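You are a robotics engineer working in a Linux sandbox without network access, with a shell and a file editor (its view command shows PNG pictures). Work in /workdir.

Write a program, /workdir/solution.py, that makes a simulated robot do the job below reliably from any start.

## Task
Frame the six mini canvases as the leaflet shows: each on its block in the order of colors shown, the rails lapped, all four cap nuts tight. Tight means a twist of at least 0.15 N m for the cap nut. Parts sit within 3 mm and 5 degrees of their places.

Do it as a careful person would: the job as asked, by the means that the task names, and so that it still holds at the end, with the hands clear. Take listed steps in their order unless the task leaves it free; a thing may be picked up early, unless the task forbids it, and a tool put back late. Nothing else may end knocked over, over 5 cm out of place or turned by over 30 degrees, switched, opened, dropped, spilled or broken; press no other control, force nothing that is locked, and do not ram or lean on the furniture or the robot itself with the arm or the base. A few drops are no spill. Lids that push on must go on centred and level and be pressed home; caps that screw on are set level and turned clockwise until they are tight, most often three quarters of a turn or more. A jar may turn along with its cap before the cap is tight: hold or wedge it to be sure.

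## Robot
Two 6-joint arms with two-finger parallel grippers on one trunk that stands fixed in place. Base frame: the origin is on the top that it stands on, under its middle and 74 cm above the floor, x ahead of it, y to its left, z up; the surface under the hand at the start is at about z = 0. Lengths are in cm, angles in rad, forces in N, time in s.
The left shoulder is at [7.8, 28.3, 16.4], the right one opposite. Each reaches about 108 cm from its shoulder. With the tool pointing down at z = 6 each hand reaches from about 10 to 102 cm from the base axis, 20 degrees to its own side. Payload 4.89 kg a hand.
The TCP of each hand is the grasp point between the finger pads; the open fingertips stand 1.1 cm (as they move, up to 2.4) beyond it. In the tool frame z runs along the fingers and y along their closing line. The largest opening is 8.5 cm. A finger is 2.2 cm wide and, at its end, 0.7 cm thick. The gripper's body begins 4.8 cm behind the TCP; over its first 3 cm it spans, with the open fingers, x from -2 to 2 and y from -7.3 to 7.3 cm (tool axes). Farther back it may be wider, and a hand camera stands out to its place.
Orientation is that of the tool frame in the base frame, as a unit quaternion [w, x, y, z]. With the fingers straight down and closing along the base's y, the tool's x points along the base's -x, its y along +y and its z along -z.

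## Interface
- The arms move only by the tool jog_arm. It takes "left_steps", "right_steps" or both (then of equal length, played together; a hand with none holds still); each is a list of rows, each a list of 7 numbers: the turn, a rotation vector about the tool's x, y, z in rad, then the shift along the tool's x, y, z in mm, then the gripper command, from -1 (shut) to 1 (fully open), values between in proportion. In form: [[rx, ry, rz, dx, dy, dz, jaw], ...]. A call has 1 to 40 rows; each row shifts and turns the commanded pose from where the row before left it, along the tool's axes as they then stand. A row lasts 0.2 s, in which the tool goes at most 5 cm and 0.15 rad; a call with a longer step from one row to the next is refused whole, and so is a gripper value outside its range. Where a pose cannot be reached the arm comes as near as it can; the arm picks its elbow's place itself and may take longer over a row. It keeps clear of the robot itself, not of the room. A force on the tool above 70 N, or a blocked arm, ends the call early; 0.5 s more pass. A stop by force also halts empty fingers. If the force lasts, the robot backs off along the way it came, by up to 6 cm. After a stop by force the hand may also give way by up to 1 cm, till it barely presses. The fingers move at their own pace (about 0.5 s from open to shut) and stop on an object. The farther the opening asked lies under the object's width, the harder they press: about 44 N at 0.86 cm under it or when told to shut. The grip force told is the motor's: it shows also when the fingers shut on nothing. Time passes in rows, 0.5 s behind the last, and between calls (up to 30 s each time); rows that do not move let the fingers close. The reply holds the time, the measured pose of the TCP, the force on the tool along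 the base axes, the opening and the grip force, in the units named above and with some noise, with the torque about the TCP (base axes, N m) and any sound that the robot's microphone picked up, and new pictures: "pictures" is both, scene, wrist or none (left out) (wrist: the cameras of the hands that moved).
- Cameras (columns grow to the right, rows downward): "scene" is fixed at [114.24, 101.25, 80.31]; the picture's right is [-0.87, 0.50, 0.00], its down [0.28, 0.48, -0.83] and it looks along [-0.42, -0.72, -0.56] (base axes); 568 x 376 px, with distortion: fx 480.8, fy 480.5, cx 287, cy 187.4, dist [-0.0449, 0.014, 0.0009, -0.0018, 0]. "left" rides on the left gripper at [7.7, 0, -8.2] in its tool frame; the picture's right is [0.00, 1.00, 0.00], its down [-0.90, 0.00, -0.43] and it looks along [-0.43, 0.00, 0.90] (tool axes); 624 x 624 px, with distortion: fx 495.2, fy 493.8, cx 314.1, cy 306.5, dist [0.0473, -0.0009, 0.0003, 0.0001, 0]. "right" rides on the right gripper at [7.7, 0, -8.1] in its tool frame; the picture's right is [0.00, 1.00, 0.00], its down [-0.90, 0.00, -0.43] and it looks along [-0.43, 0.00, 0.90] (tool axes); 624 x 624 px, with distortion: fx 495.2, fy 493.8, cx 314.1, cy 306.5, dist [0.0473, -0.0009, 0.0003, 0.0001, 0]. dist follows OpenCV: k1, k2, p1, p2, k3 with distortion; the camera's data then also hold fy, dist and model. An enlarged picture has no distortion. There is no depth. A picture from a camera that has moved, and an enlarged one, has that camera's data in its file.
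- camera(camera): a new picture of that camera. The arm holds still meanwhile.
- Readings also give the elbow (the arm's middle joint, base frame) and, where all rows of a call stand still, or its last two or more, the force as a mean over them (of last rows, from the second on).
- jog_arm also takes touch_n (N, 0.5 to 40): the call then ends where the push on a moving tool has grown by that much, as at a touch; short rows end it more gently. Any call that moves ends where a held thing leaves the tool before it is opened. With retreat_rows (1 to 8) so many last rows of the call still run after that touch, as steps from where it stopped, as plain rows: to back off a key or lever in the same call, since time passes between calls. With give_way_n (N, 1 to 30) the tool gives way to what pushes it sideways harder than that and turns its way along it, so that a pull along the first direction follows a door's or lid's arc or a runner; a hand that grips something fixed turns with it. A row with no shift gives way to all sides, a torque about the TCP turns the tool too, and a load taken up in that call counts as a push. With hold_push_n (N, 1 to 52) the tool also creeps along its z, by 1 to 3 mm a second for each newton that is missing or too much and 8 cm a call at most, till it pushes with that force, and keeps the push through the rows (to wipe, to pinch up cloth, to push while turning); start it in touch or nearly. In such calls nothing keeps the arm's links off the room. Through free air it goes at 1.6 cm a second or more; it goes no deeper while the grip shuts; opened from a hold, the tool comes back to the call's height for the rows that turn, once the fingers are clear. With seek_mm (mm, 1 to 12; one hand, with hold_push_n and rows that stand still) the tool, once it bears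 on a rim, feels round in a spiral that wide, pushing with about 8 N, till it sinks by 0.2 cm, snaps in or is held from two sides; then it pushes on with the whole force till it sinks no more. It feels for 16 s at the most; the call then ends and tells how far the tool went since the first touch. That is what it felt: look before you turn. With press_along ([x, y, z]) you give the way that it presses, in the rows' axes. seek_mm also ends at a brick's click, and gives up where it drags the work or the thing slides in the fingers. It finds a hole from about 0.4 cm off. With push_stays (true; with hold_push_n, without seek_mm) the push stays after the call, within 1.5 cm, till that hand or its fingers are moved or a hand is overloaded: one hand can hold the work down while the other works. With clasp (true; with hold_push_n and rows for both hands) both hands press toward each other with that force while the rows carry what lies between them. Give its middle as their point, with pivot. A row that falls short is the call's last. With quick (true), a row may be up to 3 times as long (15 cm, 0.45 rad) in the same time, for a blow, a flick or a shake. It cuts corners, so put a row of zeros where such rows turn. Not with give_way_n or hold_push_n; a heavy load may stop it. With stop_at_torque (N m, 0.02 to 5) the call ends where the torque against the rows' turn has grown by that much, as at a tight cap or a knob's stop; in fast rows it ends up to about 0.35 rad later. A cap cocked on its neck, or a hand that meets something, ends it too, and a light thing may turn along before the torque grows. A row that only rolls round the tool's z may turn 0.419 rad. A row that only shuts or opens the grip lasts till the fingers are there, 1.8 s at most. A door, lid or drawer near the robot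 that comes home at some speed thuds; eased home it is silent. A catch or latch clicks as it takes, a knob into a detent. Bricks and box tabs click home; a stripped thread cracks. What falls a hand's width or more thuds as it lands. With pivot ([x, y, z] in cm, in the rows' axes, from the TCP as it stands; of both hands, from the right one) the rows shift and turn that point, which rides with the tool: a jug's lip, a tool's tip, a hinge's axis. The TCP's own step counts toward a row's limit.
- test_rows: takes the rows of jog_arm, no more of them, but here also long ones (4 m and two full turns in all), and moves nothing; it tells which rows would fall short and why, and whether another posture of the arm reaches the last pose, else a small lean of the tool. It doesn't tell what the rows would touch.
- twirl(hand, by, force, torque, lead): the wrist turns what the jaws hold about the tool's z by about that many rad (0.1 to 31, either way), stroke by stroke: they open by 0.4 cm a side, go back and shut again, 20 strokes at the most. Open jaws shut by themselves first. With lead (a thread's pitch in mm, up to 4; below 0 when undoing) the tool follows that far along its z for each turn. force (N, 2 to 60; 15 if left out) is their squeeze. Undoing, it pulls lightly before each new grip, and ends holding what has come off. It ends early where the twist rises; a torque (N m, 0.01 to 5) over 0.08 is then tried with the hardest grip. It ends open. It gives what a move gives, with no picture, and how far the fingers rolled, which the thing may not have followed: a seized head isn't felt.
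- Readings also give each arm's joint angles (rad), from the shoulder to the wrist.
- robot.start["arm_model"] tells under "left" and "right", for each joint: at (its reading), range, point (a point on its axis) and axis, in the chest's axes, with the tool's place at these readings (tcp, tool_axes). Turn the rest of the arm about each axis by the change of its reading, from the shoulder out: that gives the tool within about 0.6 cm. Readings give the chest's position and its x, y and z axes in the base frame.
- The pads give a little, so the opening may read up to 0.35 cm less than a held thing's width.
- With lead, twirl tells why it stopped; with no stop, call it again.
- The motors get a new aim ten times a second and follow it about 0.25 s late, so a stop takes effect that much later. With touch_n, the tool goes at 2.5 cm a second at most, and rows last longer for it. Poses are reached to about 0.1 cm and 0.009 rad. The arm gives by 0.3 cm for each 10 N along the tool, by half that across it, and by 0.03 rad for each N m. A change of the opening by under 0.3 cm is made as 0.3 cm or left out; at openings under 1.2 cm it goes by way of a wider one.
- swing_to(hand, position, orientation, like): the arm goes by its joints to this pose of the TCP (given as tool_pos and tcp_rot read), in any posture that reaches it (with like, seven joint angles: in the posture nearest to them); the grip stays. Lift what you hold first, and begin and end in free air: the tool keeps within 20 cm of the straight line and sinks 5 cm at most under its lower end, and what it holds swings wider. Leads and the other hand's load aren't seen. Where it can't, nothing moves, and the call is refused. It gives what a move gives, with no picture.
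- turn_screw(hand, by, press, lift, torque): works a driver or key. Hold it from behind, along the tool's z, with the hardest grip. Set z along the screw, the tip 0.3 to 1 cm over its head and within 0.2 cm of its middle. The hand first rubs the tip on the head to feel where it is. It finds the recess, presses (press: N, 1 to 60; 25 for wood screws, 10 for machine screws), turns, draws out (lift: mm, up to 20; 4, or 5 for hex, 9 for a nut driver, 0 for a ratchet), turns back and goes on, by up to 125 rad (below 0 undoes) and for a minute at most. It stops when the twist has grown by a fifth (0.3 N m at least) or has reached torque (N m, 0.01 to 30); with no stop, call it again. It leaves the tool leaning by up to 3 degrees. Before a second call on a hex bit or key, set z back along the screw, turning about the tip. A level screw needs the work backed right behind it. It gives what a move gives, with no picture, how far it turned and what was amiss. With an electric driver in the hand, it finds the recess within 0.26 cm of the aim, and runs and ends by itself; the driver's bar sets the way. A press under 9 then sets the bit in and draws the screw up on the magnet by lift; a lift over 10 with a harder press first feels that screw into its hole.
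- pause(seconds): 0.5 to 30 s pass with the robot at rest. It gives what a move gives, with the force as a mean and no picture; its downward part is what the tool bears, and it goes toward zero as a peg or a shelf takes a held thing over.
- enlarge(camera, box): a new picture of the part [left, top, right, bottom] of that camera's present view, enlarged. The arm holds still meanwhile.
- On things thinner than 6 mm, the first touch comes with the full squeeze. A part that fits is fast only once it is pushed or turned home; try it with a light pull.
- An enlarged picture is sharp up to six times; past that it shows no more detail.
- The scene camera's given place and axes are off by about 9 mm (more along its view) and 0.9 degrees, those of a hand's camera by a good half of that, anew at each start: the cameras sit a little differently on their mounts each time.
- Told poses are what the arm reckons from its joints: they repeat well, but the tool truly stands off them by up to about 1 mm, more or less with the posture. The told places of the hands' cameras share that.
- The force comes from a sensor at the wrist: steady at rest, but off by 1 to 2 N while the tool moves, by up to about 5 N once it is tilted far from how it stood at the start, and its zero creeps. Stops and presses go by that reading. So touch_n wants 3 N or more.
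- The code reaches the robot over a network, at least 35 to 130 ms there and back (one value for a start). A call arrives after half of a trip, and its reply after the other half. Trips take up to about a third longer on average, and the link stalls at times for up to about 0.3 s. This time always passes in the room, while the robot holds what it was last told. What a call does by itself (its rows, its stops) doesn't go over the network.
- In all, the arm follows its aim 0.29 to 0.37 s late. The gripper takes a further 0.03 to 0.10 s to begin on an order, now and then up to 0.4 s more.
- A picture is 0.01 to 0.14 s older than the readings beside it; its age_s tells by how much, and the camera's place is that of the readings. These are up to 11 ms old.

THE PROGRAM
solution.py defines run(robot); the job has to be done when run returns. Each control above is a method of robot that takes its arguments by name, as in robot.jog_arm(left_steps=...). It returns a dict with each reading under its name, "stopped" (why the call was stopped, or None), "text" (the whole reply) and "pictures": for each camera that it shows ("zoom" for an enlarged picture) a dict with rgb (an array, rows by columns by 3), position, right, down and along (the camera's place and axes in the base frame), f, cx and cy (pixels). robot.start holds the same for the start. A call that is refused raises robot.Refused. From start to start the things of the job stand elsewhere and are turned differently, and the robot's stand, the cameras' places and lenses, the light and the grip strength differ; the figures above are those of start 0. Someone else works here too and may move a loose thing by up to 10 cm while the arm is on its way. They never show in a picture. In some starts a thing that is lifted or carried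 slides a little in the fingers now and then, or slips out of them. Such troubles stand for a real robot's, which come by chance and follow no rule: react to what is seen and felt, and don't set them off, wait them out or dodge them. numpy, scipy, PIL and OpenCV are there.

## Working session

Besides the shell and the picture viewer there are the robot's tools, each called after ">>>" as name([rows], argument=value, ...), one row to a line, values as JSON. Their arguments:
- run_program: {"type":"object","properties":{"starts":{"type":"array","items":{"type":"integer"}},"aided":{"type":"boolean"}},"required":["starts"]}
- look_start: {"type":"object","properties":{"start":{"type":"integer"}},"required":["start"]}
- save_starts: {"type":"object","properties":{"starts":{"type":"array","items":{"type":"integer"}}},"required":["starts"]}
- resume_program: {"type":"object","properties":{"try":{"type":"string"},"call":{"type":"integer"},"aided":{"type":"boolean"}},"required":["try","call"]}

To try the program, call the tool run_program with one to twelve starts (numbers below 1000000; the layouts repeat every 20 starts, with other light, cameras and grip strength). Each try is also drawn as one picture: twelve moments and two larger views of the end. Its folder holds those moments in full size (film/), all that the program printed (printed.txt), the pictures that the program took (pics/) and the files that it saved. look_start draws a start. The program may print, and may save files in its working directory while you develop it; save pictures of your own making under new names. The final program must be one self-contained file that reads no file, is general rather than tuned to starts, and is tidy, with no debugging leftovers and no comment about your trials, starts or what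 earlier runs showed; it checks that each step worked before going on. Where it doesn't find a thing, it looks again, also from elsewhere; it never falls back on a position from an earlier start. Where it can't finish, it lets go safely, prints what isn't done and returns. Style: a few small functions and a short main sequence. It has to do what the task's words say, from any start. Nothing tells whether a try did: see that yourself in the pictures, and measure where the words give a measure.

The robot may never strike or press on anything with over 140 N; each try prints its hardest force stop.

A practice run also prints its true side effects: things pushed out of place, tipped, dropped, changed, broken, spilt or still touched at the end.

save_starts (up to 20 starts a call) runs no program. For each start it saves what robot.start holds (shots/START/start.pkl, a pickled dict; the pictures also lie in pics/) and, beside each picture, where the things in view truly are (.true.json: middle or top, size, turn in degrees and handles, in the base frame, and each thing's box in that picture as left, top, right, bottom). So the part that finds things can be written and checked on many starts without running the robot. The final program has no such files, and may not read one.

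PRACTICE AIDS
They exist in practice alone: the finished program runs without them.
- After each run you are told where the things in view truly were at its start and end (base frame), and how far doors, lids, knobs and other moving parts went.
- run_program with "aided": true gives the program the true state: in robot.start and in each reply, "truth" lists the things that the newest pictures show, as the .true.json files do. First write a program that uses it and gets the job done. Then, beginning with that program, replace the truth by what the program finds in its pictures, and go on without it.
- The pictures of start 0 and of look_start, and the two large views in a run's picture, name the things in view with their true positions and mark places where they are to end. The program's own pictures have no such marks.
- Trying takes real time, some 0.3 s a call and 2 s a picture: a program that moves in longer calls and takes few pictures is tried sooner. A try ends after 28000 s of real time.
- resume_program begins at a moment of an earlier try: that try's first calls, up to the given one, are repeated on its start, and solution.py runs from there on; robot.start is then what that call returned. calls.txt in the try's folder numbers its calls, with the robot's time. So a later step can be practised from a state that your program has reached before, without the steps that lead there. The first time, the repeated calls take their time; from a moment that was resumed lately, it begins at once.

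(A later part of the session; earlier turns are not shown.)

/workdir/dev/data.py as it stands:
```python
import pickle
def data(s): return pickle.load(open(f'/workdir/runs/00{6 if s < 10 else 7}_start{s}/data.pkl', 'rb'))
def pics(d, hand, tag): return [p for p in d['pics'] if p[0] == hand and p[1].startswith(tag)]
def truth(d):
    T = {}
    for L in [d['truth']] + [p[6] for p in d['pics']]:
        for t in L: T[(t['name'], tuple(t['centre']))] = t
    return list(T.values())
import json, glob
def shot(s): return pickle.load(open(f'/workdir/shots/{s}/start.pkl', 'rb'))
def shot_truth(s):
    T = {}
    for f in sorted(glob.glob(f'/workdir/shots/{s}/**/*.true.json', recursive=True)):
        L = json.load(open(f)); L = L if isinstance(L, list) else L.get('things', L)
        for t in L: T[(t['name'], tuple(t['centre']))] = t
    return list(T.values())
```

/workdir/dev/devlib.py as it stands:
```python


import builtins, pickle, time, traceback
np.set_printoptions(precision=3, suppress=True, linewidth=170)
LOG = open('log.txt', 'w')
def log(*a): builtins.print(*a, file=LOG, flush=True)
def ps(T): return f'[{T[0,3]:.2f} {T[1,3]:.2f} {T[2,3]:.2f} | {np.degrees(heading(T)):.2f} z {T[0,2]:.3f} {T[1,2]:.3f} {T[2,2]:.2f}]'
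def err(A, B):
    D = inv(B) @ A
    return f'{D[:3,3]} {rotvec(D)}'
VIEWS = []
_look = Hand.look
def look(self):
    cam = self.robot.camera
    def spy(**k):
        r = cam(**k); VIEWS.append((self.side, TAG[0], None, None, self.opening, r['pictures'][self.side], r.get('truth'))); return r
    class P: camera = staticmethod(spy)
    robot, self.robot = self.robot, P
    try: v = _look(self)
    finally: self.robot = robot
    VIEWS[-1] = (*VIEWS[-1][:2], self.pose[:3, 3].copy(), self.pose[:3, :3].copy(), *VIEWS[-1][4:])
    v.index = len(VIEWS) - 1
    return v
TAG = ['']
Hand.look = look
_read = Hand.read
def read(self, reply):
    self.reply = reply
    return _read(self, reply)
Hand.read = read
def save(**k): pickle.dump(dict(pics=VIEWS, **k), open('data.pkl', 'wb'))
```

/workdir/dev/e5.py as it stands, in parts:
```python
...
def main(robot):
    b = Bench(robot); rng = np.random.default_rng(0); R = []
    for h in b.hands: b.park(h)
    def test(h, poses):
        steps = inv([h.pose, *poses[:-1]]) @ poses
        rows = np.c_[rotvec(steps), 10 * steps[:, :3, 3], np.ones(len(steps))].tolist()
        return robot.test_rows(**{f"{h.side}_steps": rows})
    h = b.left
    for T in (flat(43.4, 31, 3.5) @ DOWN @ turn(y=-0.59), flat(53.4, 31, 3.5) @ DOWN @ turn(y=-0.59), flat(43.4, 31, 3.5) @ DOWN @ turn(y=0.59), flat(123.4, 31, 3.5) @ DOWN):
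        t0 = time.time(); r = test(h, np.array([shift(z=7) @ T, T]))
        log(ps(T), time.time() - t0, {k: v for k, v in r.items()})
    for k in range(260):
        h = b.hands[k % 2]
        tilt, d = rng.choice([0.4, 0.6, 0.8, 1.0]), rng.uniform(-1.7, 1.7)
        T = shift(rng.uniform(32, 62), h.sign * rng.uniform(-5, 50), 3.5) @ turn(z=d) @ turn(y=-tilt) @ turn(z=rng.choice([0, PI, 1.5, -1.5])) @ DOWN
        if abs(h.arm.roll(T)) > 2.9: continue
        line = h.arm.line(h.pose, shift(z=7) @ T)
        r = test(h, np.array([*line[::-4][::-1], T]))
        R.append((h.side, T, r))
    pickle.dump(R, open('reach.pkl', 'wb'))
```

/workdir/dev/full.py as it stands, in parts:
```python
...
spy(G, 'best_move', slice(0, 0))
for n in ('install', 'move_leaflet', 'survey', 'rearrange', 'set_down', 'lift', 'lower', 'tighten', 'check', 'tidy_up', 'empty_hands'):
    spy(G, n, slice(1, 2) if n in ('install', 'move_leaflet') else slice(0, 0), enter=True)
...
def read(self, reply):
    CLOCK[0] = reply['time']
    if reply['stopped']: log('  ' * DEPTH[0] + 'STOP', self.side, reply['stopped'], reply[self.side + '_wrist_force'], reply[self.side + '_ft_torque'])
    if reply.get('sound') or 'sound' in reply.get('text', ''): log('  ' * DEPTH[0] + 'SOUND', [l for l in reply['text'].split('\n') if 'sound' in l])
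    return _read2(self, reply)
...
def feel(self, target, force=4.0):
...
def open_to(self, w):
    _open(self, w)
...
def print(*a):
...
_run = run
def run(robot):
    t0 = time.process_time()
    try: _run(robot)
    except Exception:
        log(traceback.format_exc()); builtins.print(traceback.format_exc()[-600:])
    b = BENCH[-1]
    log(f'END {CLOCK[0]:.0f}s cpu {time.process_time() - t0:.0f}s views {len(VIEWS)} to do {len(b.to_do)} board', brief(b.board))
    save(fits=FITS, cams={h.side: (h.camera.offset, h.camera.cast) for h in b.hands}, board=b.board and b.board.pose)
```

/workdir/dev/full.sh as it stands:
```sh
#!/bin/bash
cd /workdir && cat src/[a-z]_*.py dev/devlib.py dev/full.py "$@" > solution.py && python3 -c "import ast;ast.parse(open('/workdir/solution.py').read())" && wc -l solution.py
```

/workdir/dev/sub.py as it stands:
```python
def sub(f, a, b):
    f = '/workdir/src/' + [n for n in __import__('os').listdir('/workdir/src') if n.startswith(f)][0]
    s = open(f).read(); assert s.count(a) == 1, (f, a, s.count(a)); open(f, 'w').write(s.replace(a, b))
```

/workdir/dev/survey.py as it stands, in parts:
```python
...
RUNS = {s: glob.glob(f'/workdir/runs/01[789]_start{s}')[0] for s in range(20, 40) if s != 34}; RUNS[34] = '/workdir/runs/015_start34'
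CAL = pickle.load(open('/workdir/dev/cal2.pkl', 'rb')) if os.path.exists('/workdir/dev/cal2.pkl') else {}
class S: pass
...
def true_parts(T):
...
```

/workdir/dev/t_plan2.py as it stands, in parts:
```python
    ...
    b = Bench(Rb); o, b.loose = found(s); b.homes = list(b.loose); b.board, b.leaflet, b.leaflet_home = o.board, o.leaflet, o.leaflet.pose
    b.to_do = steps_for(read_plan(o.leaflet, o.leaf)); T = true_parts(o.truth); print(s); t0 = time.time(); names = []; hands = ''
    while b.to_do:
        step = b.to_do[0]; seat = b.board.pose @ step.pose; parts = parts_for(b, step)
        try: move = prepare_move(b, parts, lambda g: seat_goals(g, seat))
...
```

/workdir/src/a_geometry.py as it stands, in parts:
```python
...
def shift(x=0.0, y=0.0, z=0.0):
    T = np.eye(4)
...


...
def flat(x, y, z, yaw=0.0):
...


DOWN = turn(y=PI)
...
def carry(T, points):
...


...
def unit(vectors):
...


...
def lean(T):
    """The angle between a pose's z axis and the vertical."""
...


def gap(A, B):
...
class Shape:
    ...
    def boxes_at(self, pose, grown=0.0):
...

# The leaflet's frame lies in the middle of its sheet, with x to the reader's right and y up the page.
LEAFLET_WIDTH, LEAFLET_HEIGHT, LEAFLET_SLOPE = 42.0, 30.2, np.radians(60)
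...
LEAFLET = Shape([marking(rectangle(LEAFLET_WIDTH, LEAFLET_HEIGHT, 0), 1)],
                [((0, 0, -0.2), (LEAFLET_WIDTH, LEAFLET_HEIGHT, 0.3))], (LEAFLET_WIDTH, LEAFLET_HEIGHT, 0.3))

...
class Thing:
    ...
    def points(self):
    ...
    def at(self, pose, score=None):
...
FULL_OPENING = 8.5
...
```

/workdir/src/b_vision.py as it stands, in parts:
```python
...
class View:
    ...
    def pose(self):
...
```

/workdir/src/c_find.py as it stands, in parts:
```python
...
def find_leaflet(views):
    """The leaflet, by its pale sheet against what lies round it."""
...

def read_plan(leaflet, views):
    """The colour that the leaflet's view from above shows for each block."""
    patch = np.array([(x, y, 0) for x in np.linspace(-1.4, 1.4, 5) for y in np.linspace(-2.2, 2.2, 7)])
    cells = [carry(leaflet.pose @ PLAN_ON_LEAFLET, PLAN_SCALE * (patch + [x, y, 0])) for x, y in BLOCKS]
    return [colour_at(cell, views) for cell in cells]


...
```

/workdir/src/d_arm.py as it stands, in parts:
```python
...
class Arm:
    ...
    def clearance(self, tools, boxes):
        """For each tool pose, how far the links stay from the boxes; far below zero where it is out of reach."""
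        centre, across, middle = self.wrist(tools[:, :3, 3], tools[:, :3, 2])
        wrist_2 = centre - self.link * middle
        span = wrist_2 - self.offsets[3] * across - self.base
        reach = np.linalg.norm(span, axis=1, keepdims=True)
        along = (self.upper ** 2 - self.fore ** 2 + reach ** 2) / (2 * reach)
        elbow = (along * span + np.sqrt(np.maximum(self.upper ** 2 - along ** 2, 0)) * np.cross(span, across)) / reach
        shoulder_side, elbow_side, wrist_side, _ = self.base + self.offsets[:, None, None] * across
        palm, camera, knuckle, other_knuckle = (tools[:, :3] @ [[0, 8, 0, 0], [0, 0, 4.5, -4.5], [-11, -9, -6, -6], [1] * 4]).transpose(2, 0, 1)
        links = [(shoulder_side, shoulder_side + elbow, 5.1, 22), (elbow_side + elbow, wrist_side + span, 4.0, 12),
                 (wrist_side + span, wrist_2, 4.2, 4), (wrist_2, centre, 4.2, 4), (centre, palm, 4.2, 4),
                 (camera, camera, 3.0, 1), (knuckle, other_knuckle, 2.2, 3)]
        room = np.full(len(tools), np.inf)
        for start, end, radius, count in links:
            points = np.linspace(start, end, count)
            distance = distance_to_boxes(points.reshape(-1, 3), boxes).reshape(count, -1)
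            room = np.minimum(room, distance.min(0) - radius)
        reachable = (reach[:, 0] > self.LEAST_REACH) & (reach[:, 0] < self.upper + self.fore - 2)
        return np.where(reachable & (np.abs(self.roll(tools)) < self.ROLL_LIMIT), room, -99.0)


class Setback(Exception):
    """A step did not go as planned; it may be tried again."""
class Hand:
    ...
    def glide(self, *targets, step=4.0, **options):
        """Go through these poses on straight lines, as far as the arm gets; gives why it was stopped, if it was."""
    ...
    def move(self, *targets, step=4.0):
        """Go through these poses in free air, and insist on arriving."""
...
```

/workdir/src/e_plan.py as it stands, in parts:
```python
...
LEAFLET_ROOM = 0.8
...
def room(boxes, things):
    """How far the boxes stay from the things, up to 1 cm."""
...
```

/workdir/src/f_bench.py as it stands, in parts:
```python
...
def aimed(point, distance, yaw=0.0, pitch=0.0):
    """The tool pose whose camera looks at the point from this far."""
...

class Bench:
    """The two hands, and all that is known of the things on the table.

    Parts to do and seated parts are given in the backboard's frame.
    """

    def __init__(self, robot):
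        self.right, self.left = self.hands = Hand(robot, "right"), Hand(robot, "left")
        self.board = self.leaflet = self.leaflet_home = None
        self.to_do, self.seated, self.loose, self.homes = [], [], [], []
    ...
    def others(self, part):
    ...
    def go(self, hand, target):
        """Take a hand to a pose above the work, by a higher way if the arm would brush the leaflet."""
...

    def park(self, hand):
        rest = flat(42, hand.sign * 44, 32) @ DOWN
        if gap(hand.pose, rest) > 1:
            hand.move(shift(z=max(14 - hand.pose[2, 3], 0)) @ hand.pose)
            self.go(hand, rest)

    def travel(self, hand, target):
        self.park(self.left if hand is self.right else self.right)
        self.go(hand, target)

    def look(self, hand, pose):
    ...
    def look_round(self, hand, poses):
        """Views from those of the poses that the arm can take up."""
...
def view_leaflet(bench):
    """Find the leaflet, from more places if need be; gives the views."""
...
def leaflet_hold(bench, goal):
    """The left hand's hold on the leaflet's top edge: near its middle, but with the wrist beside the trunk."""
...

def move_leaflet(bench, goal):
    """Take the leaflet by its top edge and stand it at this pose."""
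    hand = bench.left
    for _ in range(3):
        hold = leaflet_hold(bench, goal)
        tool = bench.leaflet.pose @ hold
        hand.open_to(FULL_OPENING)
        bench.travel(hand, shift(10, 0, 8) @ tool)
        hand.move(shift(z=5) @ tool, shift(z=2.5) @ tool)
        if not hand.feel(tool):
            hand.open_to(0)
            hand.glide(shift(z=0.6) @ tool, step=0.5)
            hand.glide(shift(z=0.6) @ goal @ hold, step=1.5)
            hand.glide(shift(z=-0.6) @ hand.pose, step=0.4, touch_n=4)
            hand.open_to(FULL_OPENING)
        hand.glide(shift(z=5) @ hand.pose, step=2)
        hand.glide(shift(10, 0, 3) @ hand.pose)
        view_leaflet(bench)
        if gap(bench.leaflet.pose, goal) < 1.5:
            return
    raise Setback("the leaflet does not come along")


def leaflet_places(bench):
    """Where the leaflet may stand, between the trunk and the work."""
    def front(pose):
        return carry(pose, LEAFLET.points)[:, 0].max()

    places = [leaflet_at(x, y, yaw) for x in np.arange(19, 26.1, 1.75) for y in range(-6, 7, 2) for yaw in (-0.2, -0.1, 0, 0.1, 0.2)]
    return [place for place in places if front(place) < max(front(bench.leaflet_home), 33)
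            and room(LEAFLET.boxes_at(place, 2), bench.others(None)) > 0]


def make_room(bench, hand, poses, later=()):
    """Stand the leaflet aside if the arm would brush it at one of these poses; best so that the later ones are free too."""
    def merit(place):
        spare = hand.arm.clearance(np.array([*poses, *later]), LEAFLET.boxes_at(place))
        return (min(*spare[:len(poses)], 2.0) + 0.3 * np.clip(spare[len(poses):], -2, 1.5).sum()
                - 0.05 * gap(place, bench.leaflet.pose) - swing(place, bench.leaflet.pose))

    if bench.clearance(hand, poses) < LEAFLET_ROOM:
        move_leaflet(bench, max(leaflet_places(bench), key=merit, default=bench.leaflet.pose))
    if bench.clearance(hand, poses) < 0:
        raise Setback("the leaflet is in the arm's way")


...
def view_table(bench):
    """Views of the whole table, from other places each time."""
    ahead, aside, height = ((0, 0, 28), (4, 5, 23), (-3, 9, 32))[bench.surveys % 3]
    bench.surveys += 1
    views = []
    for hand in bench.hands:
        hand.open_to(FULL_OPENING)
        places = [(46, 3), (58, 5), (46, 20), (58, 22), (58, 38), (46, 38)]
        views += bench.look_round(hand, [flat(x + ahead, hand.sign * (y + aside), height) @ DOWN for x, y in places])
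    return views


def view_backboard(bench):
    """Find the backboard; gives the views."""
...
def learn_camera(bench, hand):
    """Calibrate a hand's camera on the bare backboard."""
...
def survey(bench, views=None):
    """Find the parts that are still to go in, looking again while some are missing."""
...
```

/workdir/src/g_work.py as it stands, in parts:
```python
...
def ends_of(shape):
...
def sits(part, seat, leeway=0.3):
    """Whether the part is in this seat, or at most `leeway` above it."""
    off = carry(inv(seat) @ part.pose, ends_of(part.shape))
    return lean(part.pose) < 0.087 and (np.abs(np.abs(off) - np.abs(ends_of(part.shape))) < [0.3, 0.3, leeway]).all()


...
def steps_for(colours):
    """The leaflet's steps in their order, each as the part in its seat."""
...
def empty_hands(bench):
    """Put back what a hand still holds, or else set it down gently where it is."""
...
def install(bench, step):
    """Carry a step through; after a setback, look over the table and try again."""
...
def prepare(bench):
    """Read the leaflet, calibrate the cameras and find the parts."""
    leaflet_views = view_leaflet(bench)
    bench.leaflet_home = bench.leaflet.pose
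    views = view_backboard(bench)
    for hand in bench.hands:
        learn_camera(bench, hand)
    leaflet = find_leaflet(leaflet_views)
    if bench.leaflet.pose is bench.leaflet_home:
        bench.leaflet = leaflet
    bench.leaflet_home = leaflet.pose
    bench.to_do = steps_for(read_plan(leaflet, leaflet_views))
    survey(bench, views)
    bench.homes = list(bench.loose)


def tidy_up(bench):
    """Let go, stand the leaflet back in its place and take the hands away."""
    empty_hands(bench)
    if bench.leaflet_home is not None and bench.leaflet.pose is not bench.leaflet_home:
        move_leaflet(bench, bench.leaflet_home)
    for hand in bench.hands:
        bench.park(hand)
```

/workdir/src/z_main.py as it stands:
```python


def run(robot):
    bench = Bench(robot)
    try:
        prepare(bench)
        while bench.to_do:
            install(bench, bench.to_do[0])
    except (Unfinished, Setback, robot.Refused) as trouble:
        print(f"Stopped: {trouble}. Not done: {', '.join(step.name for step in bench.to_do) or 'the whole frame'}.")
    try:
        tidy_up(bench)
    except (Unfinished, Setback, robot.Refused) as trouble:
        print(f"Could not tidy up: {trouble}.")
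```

View /workdir/pics/v.png

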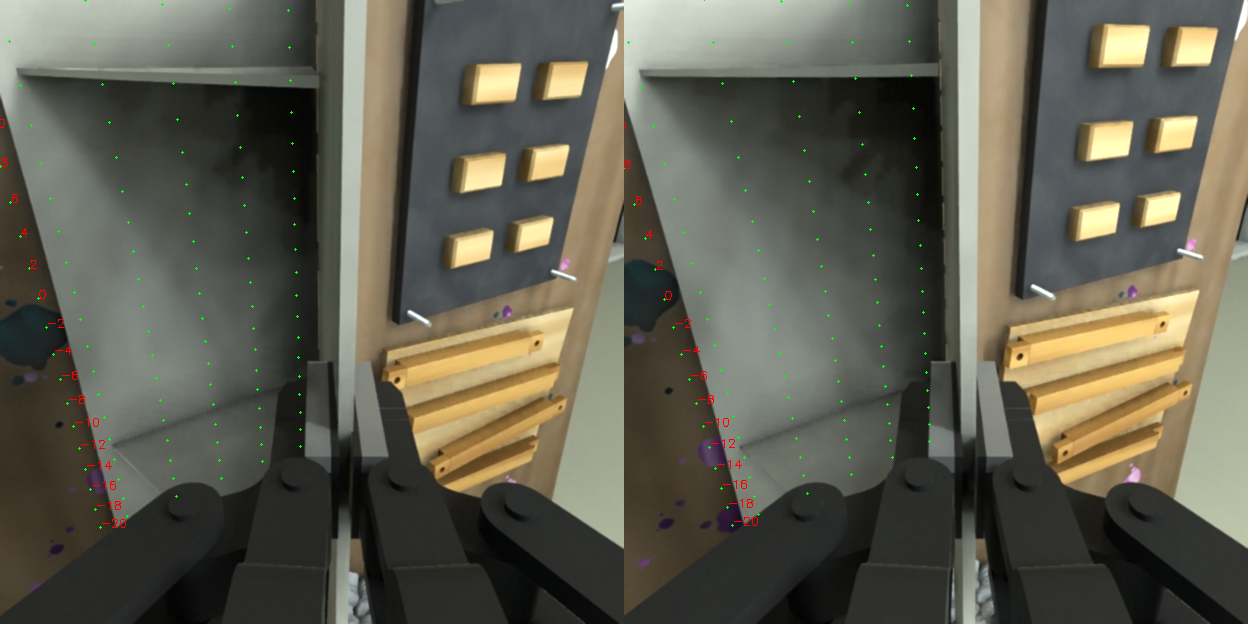

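```bash
cd /workdir && python3 - <<'E'
import sys, pickle, glob; sys.path.insert(0,'/workdir/dev')
import numpy as np
from data import *
L = np.array([shot(s)['left_tool_pos'] for s in range(20)]); R = np.array([shot(s)['right_tool_pos'] for s in range(20)])
print(L.min(0), L.max(0), R.min(0), R.max(0))
E
cat > /tmp/e.py <<'E'
import sys; sys.path.insert(0,'/workdir/dev')
from sub import sub
sub('a', '''                [((0, 0, -0.2), (LEAFLET_WIDTH, LEAFLET_HEIGHT, 0.3))], (LEAFLET_WIDTH, LEAFLET_HEIGHT, 0.3))''',
'''                [((0, 0, -0.2), (LEAFLET_WIDTH, LEAFLET_HEIGHT, 0.3)), *(((x, -3, -3.8), (0.5, 10, 7)) for x in (-12.4, 12.4))],
                (LEAFLET_WIDTH, LEAFLET_HEIGHT, 0.3))''')
sub('a', '''# The leaflet's frame lies in the middle of its sheet, with x to the reader's right and y up the page.''',
'''# The leaflet's frame lies in the middle of its sheet, with x to the reader's right and y up the page; two struts prop it.''')
sub('d', '''        links = [(shoulder_side, shoulder_side + elbow, 5.1, 22), (elbow_side + elbow, wrist_side + span, 4.0, 12),
                 (wrist_side + span, wrist_2, 4.2, 4), (wrist_2, centre, 4.2, 4), (centre, palm, 4.2, 4),
                 (camera, camera, 3.0, 1), (knuckle, other_knuckle, 2.2, 3)]''',
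'''        housing = shoulder_side + 2 * unit(shoulder_side - self.base)
        links = [(housing, housing, 7.1, 1), (shoulder_side, shoulder_side + elbow, 5.1, 22),
                 (elbow_side + elbow, wrist_side + span, 4.0, 12), (wrist_side + span, wrist_2, 4.2, 4), (wrist_2, centre, 4.2, 4),
                 (centre, palm, 4.2, 4), (camera, camera, 3.0, 1), (knuckle, other_knuckle, 2.2, 3)]''')
sub('f', '''    def park(self, hand):
        rest = flat(42, hand.sign * 44, 32) @ DOWN
        if gap(hand.pose, rest) > 1:
            hand.move(shift(z=max(14 - hand.pose[2, 3], 0)) @ hand.pose)
            self.go(hand, rest)

    def travel(self, hand, target):
        self.park(self.left if hand is self.right else self.right)
        self.go(hand, target)
''', '''    def drawn_in(self, hand, pose):
        """A pose at the hand's own side, drawn in till the shoulder no longer swings against the leaflet."""
        poses = [shift(y=-hand.sign * way) @ pose for way in range(0, 17, 4)]
        return max(poses, key=lambda pose: min(self.clearance(hand, [pose]), LEAFLET_ROOM))

    def park(self, hand, aside=44):
        rest = self.drawn_in(hand, resting(hand, aside))
        if self.leaflet and gap(hand.pose, rest) > 1:
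            hand.move(shift(z=max(14 - hand.pose[2, 3], 0)) @ hand.pose)
            self.go(hand, rest)

    def travel(self, hand, target):
        self.park(self.left if hand is self.right else self.right)
        self.go(hand, target)
''')
sub('f', '''class Bench:
''', '''def resting(hand, aside):
    return flat(42, hand.sign * aside, 32) @ DOWN


class Bench:
''')
sub('f', '''def move_leaflet(bench, goal):
    """Take the leaflet by its top edge and stand it at this pose."""
    hand = bench.left
    for _ in range(3):
        hold = leaflet_hold(bench, goal)
        tool = bench.leaflet.pose @ hold
        hand.open_to(FULL_OPENING)
        bench.travel(hand, shift(10, 0, 8) @ tool)
        hand.move(shift(z=5) @ tool, shift(z=2.5) @ tool)
        if not hand.feel(tool):
            hand.open_to(0)
            hand.glide(shift(z=0.6) @ tool, step=0.5)
            hand.glide(shift(z=0.6) @ goal @ hold, step=1.5)
            hand.glide(shift(z=-0.6) @ hand.pose, step=0.4, touch_n=4)
            hand.open_to(FULL_OPENING)
        hand.glide(shift(z=5) @ hand.pose, step=2)
        hand.glide(shift(10, 0, 3) @ hand.pose)
        view_leaflet(bench)
        if gap(bench.leaflet.pose, goal) < 1.5:
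            return
    raise Setback("the leaflet does not come along")
''', '''def carry_leaflet(bench, goal):
    """Take the leaflet by its top edge and stand it at this pose."""
    hand, hold = bench.left, leaflet_hold(bench, goal)
    tool = bench.leaflet.pose @ hold
    bench.park(bench.right, 28)
    hand.open_to(FULL_OPENING)
    bench.go(hand, shift(10, 0, 8) @ tool)
    hand.move(shift(z=5) @ tool, shift(z=2.5) @ tool)
    if not hand.feel(tool):
        hand.open_to(0)
        hand.glide(shift(z=0.6) @ tool, step=0.5)
        hand.glide(shift(z=0.6) @ goal @ hold, step=1.5)
        hand.glide(shift(z=-0.6) @ hand.pose, step=0.4, touch_n=4)
        hand.open_to(FULL_OPENING)
    hand.glide(shift(z=5) @ hand.pose, step=2)
    hand.glide(shift(10, 0, 3) @ hand.pose)
    bench.leaflet = bench.leaflet.at(goal)


def move_leaflet(bench, goal):
    """See to it that the leaflet stands at this pose."""
    for tries_left in (3, 2, 1, 0):
        view_leaflet(bench)
        if np.linalg.norm(bench.leaflet.points() - carry(goal, LEAFLET.points), axis=1).max() < 1.2:
            return
        if tries_left:
            carry_leaflet(bench, goal)
    raise Setback("the leaflet does not come along")
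''')
sub('f', '''    """Where the leaflet may stand, between the trunk and the work."""''', '''    """Where the leaflet may stand, between the shoulders and the work."""''')
sub('f', '''            and room(LEAFLET.boxes_at(place, 2), bench.others(None)) > 0]''',
'''            and room(LEAFLET.boxes_at(place, 2)[:1], bench.others(None)) > 0
            and all(hand.arm.clearance(resting(hand, 36)[None], LEAFLET.boxes_at(place)) > 1.5 for hand in bench.hands)]''')
sub('f', '''        places = [(46, 3), (58, 5), (46, 20), (58, 22), (58, 38), (46, 38)]
        views += bench.look_round(hand, [flat(x + ahead, hand.sign * (y + aside), height) @ DOWN for x, y in places])''',
'''        places = [(46, 3), (58, 5), (46, 20), (58, 22), (58, 38), (46, 38)]
        poses = [flat(x + ahead, hand.sign * (y + aside), height) @ DOWN for x, y in places]
        views += bench.look_round(hand, [bench.drawn_in(hand, pose) for pose in poses])''')
sub('g', '''    return lean(part.pose) < 0.087 and (np.abs(np.abs(off) - np.abs(ends_of(part.shape))) < [0.3, 0.3, leeway]).all()''',
'''    aside = np.abs(np.abs(off) - np.abs(ends_of(part.shape)))[:, :2]
    return lean(part.pose) < 0.087 and aside.max() < 0.3 and -0.5 < off[:, 2].min() and off[:, 2].max() < leeway''')
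sub('g', '''    leaflet_views = view_leaflet(bench)
    bench.leaflet_home = bench.leaflet.pose
    views = view_backboard(bench)
    for hand in bench.hands:
        learn_camera(bench, hand)
    leaflet = find_leaflet(leaflet_views)
    if bench.leaflet.pose is bench.leaflet_home:
        bench.leaflet = leaflet
    bench.leaflet_home = leaflet.pose
    bench.to_do = steps_for(read_plan(leaflet, leaflet_views))
    survey(bench, views)
    bench.homes = list(bench.loose)


def tidy_up(bench):
    """Let go, stand the leaflet back in its place and take the hands away."""
    empty_hands(bench)
    if bench.leaflet_home is not None and bench.leaflet.pose is not bench.leaflet_home:
        move_leaflet(bench, bench.leaflet_home)
    for hand in bench.hands:
        bench.park(hand)
''', '''    first_views = view_leaflet(bench)
    bench.leaflet_home = bench.leaflet.pose
    table_views = view_backboard(bench)
    for hand in bench.hands:
        learn_camera(bench, hand)
    bench.leaflet_home = find_leaflet(first_views).pose
    bench.to_do = steps_for(read_plan(view_leaflet(bench), bench.leaflet))
    survey(bench, table_views)
    bench.homes = list(bench.loose)


def assemble(bench):
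    prepare(bench)
    while bench.to_do:
        install(bench, bench.to_do[0])


def put_leaflet_back(bench):
    if bench.leaflet_home is not None:
        move_leaflet(bench, bench.leaflet_home)


def clear_hands(bench):
    for hand in bench.hands:
        bench.park(hand)
''')
sub('c', 'def read_plan(leaflet, views):', 'def read_plan(views, leaflet):')
open('/workdir/src/z_main.py','w').write('''

def run(robot):
    bench = Bench(robot)
    for stage in (assemble, empty_hands, put_leaflet_back, clear_hands):
        try:
            stage(bench)
        except (Unfinished, Setback, robot.Refused) as trouble:
            print(f"Could not {stage.__name__.replace('_', ' ')}: {trouble}.")
    if bench.to_do or not bench.seated:
        print(f"Not done: {', '.join(step.name for step in bench.to_do) or 'the whole frame'}.")
''')
E
python3 /tmp/e.py && sed -i 's/read_plan(o.leaflet, o.leaf)/read_plan(o.leaf, o.leaflet)/' dev/t_plan2.py && sed -i "s/'check', 'tidy_up', 'empty_hands'/'check', 'put_leaflet_back', 'carry_leaflet', 'empty_hands'/" dev/full.py && cat > /tmp/e2.py <<'E'
s = open('/workdir/dev/t_plan2.py').read()
s = s.replace("T = true_parts(o.truth); print(s);", "T = true_parts(o.truth); print(s, 'park', [b.drawn_in(h, resting(h, 44))[1, 3] for h in b.hands], 'view', [b.drawn_in(h, flat(46, h.sign * 38, 28) @ DOWN)[1, 3] for h in b.hands], 'places', len(leaflet_places(b)));")
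open('/workdir/dev/t_plan2.py','w').write(s)
E
python3 /tmp/e2.py; cd dev; (timeout 550 python3 t_plan2.py 20 21 22 23 24 25 26 27 28 29 > /tmp/p1.txt 2>&1 &  timeout 550 python3 t_plan2.py 30 31 32 33 34 35 36 37 38 39 > /tmp/p2.txt 2>&1; wait); cat /tmp/p1.txt /tmp/p2.txt | grep -v "stage\|seat" | sed 's/ z 0.00 0.00 1.00//g; s/ z -*0.00 -*0.00 1.00//g' | cut -c1-130
```

```text
[35.09 31.29 24.32] [66.76 52.86 35.08] [ 47.39 -28.21  24.41] [65.35  0.42 33.7 ]
20 park [np.float64(-44.0), np.float64(40.0)] view [np.float64(-38.0), np.float64(38.0)] places 101
    LEAFLET [24.0 3.6 0.00|101] -> [26.0 2.0 0.00|90] 0.0 2.6 2.0
    llllllrrrrllll orange61 pink-2 purple-51 blue-121 teal-158 yellow85 5s
21 park [np.float64(-44.0), np.float64(40.0)] view [np.float64(-38.0), np.float64(38.0)] places 34
    LEAFLET [20.0 6.6 0.00|88] -> [20.8 2.0 0.00|84] 0.0 6.8 2.5
    rlllllrrrrllll orange63 pink1 purple-50 blue-121 teal-158 yellow85 5s
22 park [np.float64(-40.0), np.float64(44.0)] view [np.float64(-38.0), np.float64(38.0)] places 101
    LEAFLET [23.4 -10.0 -0.00|81] -> [24.2 -6.0 0.00|90] 8.0 -1.3 2.0
    llllllrrrrllll orange62 pink-1 purple-54 blue-120 teal-158 yellow84 5s
23 park [np.float64(-44.0), np.float64(44.0)] view [np.float64(-38.0), np.float64(38.0)] places 41
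    llllllrrrrllll orange64 pink-4 purple-52 blue-119 teal-158 yellow88 5s
24 park [np.float64(-44.0), np.float64(44.0)] view [np.float64(-38.0), np.float64(38.0)] places 68
    LEAFLET [25.4 10.0 -0.00|90] -> [24.2 2.0 0.00|90] 0.0 10.0 2.0
    llllllrrrrllll orange65 pink-3 purple-50 blue-120 teal-158 yellow87 5s
25 park [np.float64(-44.0), np.float64(44.0)] view [np.float64(-38.0), np.float64(38.0)] places 70
    llllllrrrrllll orange61 pink-1 purple-51 blue-119 teal-157 yellow85 4s
26 park [np.float64(-44.0), np.float64(44.0)] view [np.float64(-38.0), np.float64(38.0)] places 41
    llllllrrlrllll orange66 pink-3 purple-51 blue-121 teal-157 yellow88 6s
27 park [np.float64(-44.0), np.float64(44.0)] view [np.float64(-38.0), np.float64(38.0)] places 129
    LEAFLET [25.1 0.3 0.00|80] -> [20.8 -6.0 0.00|96] 5.0 6.2 -1.6
    llllllrlrrllll orange63 pink0 purple-50 blue-119 teal-158 yellow82 6s
28 park [np.float64(-28.0), np.float64(44.0)] view [np.float64(-30.0), np.float64(38.0)] places 41
    LEAFLET [19.3 -4.3 0.00|82] -> [20.8 -4.0 0.00|96] 3.0 -0.6 -1.5
    lllllllrrrllll orange61 pink-2 purple-52 blue-119 teal-158 yellow87 6s
29 park [np.float64(-44.0), np.float64(44.0)] view [np.float64(-38.0), np.float64(38.0)] places 129
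    LEAFLET [24.2 10.8 -0.00|77] -> [24.2 -4.0 0.00|79] 1.0 13.0 -2.0
    llllllrrrrllll orange64 pink-8 purple-51 blue-119 teal-157 yellow88 5s
30 park [np.float64(-44.0), np.float64(40.0)] view [np.float64(-38.0), np.float64(38.0)] places 41
    LEAFLET [20.0 8.8 -0.00|89] -> [22.5 2.0 0.00|90] 0.0 8.9 2.0
    llllllrrrrllll orange60 pink0 purple-50 blue-122 teal-158 yellow84 4s
31 park [np.float64(-44.0), np.float64(36.0)] view [np.float64(-38.0), np.float64(38.0)] places 41
    LEAFLET [21.0 11.6 0.00|86] -> [20.8 -0.0 0.00|84] 0.0 11.9 0.5
    llllllrrrrllll orange61 pink-1 purple-51 blue-119 teal-157 yellow85 4s
32 park [np.float64(-44.0), np.float64(44.0)] view [np.float64(-38.0), np.float64(38.0)] places 41
    llllllrrrrllll orange71 pink-11 purple-45 blue-126 teal-156 yellow84 4s
33 park [np.float64(-44.0), np.float64(40.0)] view [np.float64(-38.0), np.float64(38.0)] places 129
    LEAFLET [25.3 6.4 -0.00|103] -> [24.2 2.0 0.00|101] 0.0 5.2 1.0
    LEAFLET [24.2 2.0 0.00|101] -> [26.0 2.0 0.00|96] 0.0 1.0 1.5
    llllllrrrrllll orange62 pink-1 purple-51 blue-119 teal-157 yellow84 6s
34 park [np.float64(-44.0), np.float64(44.0)] view [np.float64(-38.0), np.float64(38.0)] places 48
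    llllllrrrrllll orange61 pink-2 purple-51 blue-121 teal-158 yellow85 6s
35 park [np.float64(-44.0), np.float64(44.0)] view [np.float64(-38.0), np.float64(38.0)] places 63
    llllllrrrrllll orange65 pink-4 purple-51 blue-121 teal-156 yellow87 5s
36 park [np.float64(-44.0), np.float64(40.0)] view [np.float64(-38.0), np.float64(38.0)] places 41
    llllllrrrrrlll orange59 pink-1 purple-53 blue-118 teal-157 yellow85 4s
37 park [np.float64(-32.0), np.float64(44.0)] view [np.float64(-30.0), np.float64(38.0)] places 41
    LEAFLET [19.1 -3.1 -0.00|82] -> [20.8 -0.0 0.00|84] 1.0 -1.4 1.5
    llllllrrrrllll orange64 pink-1 purple-49 blue-123 teal-158 yellow86 4s
38 park [np.float64(-44.0), np.float64(40.0)] view [np.float64(-38.0), np.float64(38.0)] places 41
    LEAFLET [22.6 12.8 0.00|89] -> [22.5 2.0 0.00|90] 0.0 12.9 2.0
    llllllrrrrllll orange63 pink-0 purple-51 blue-118 teal-157 yellow84 6s
39 park [np.float64(-32.0), np.float64(44.0)] view [np.float64(-34.0), np.float64(38.0)] places 41
    LEAFLET [19.7 -5.5 -0.00|86] -> [20.8 -2.0 0.00|90] 4.0 -1.2 2.0
    llllllrrrrllll orange62 pink-4 purple-52 blue-119 teal-157 yellow89 5s
```

```bash
cd /workdir && cat > /tmp/e.py <<'E'
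import sys; sys.path.insert(0,'/workdir/dev')
from sub import sub
sub('f', '''            and room(LEAFLET.boxes_at(place, 2)[:1], bench.others(None)) > 0
            and all(hand.arm.clearance(resting(hand, 36)[None], LEAFLET.boxes_at(place)) > 1.5 for hand in bench.hands)]''',
'''            and room(LEAFLET.boxes_at(place, 2)[:1], bench.others(None)) > 0 and shoulder_room(bench, place) > 1.8]''')
sub('f', '''def leaflet_places(bench):''', '''def shoulder_room(bench, place):
    """How far the leaflet would stay from the arms when they rest well out of each other's way."""
    return min(hand.arm.clearance(resting(hand, 40)[None], LEAFLET.boxes_at(place))[0] for hand in bench.hands)


def leaflet_places(bench):''')
sub('f', '''    if bench.clearance(hand, poses) < LEAFLET_ROOM:
        move_leaflet''', '''    if min(bench.clearance(hand, poses), shoulder_room(bench, bench.leaflet.pose)) < LEAFLET_ROOM:
        move_leaflet''')
s = open('/workdir/dev/t_plan2.py').read()
s = s.replace("    while b.to_do:\n", """    for h in b.hands:
        middle = b.board.pose[:3, 3] + [0, 0, 2]
        make_room(b, h, [aimed(middle + [dx, dy, 0], distance, yaw) for dx, dy, distance, yaw in ((-2, -7, 32, 0), (0, 0, 21, -1.4), (0, 0, 30, -1.4), (-2, 7, 32, 0), (0, 0, 30, 1.4), (0, 0, 21, 1.4))])
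    print('    --')
    while b.to_do:
""").replace("[b.drawn_in(h, resting(h, 44))[1, 3] for h in b.hands], 'view', [b.drawn_in(h, flat(46, h.sign * 38, 28) @ DOWN)[1, 3] for h in b.hands]", "[int(b.drawn_in(h, resting(h, 44))[1, 3]) for h in b.hands]")
open('/workdir/dev/t_plan2.py','w').write(s)
E
python3 /tmp/e.py; cd dev; (timeout 550 python3 t_plan2.py 20 21 22 23 24 25 26 27 28 29 > /tmp/p1.txt 2>&1 &  timeout 550 python3 t_plan2.py 30 31 32 33 34 35 36 37 38 39 > /tmp/p2.txt 2>&1; wait); cat /tmp/p1.txt /tmp/p2.txt | grep -v "stage\|seat" | sed 's/ z -*0.00 -*0.00 1.00//g; s/ orange.*//; s/ -*0.00|/|/g; s/LEAFLET//' | cut -c1-130 | paste -sd' ' | sed 's/  */ /g; s/\([23][0-9] park\)/\n\1/g'
```

```text
20 park [-44, 40] places 80 -- [24.0 3.6|101] -> [26.0 2.0|90] 0.0 2.6 2.0 llllllrrrrllll 
21 park [-44, 40] places 22 -- [20.0 6.6|88] -> [20.8 2.0|84] 0.0 6.8 2.5 rlllllrrrrllll 
22 park [-40, 44] places 81 -- [23.4 -10.0|81] -> [24.2 -6.0|90] 8.0 -1.3 2.0 llllllrrrrllll 
23 park [-44, 44] places 27 -- llllllrrrrllll 
24 park [-44, 44] places 48 -- [25.4 10.0|90] -> [24.2 2.0|90] 0.0 10.0 2.0 llllllrrrrllll 
25 park [-44, 44] places 51 -- llllllrrrrllll 
26 park [-44, 44] places 29 -- llllllrrlrllll 
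27 park [-44, 44] places 104 -- [25.1 0.3|80] -> [20.8 -6.0|96] 5.0 6.2 -1.6 llllllrlrrllll 
28 park [-28, 44] places 28 [19.3 -4.3|82] -> [20.8 -0.0|84] 2.0 -1.6 2.5 -- llllllrrrrllll 
29 park [-44, 44] places 103 -- [24.2 10.8|77] -> [26.0 -4.0|84] 2.0 14.0 -1.5 llllllrrrrllll 
30 park [-44, 40] places 28 -- [20.0 8.8|89] -> [22.5 2.0|90] 0.0 8.9 2.0 llllllrrrrllll 
31 park [-44, 36] places 27 [21.0 11.6|86] -> [20.8 6.0|84] 0.0 11.9 6.5 -- [20.8 6.0|84] -> [20.8 -0.0|84] 0.0 6.5 0.5 llllllrrrrllll 
32 park [-44, 44] places 28 -- llllllrrrrllll 
33 park [-44, 40] places 103 -- [25.3 6.4|103] -> [24.2 2.0|101] 0.0 5.2 1.0 [24.2 2.0|101] -> [26.0 2.0|96] 0.0 1.0 1.5 llllllrrrrllll 
34 park [-44, 44] places 35 -- llllllrrrrllll 
35 park [-44, 44] places 43 -- llllllrrrrllll 
36 park [-44, 40] places 27 -- llllllrrrrrlll 
37 park [-32, 44] places 28 [19.1 -3.1|82] -> [20.8 -0.0|84] 1.0 -1.4 1.5 -- llllllrrrrllll 
38 park [-44, 40] places 27 -- [22.6 12.8|89] -> [22.5 2.0|90] 0.0 12.9 2.0 llllllrrrrllll 
39 park [-32, 44] places 27 [19.7 -5.5|86] -> [22.5 -6.0|90] 4.0 -1.2 -2.0 -- llllllrrrrllll
```

```bash
cd /workdir && dev/full.sh && rm -rf runs/00[1-5]_* runs/00[89]_* runs/01[0-6]_*/pics
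```

```text
1572 solution.py
```

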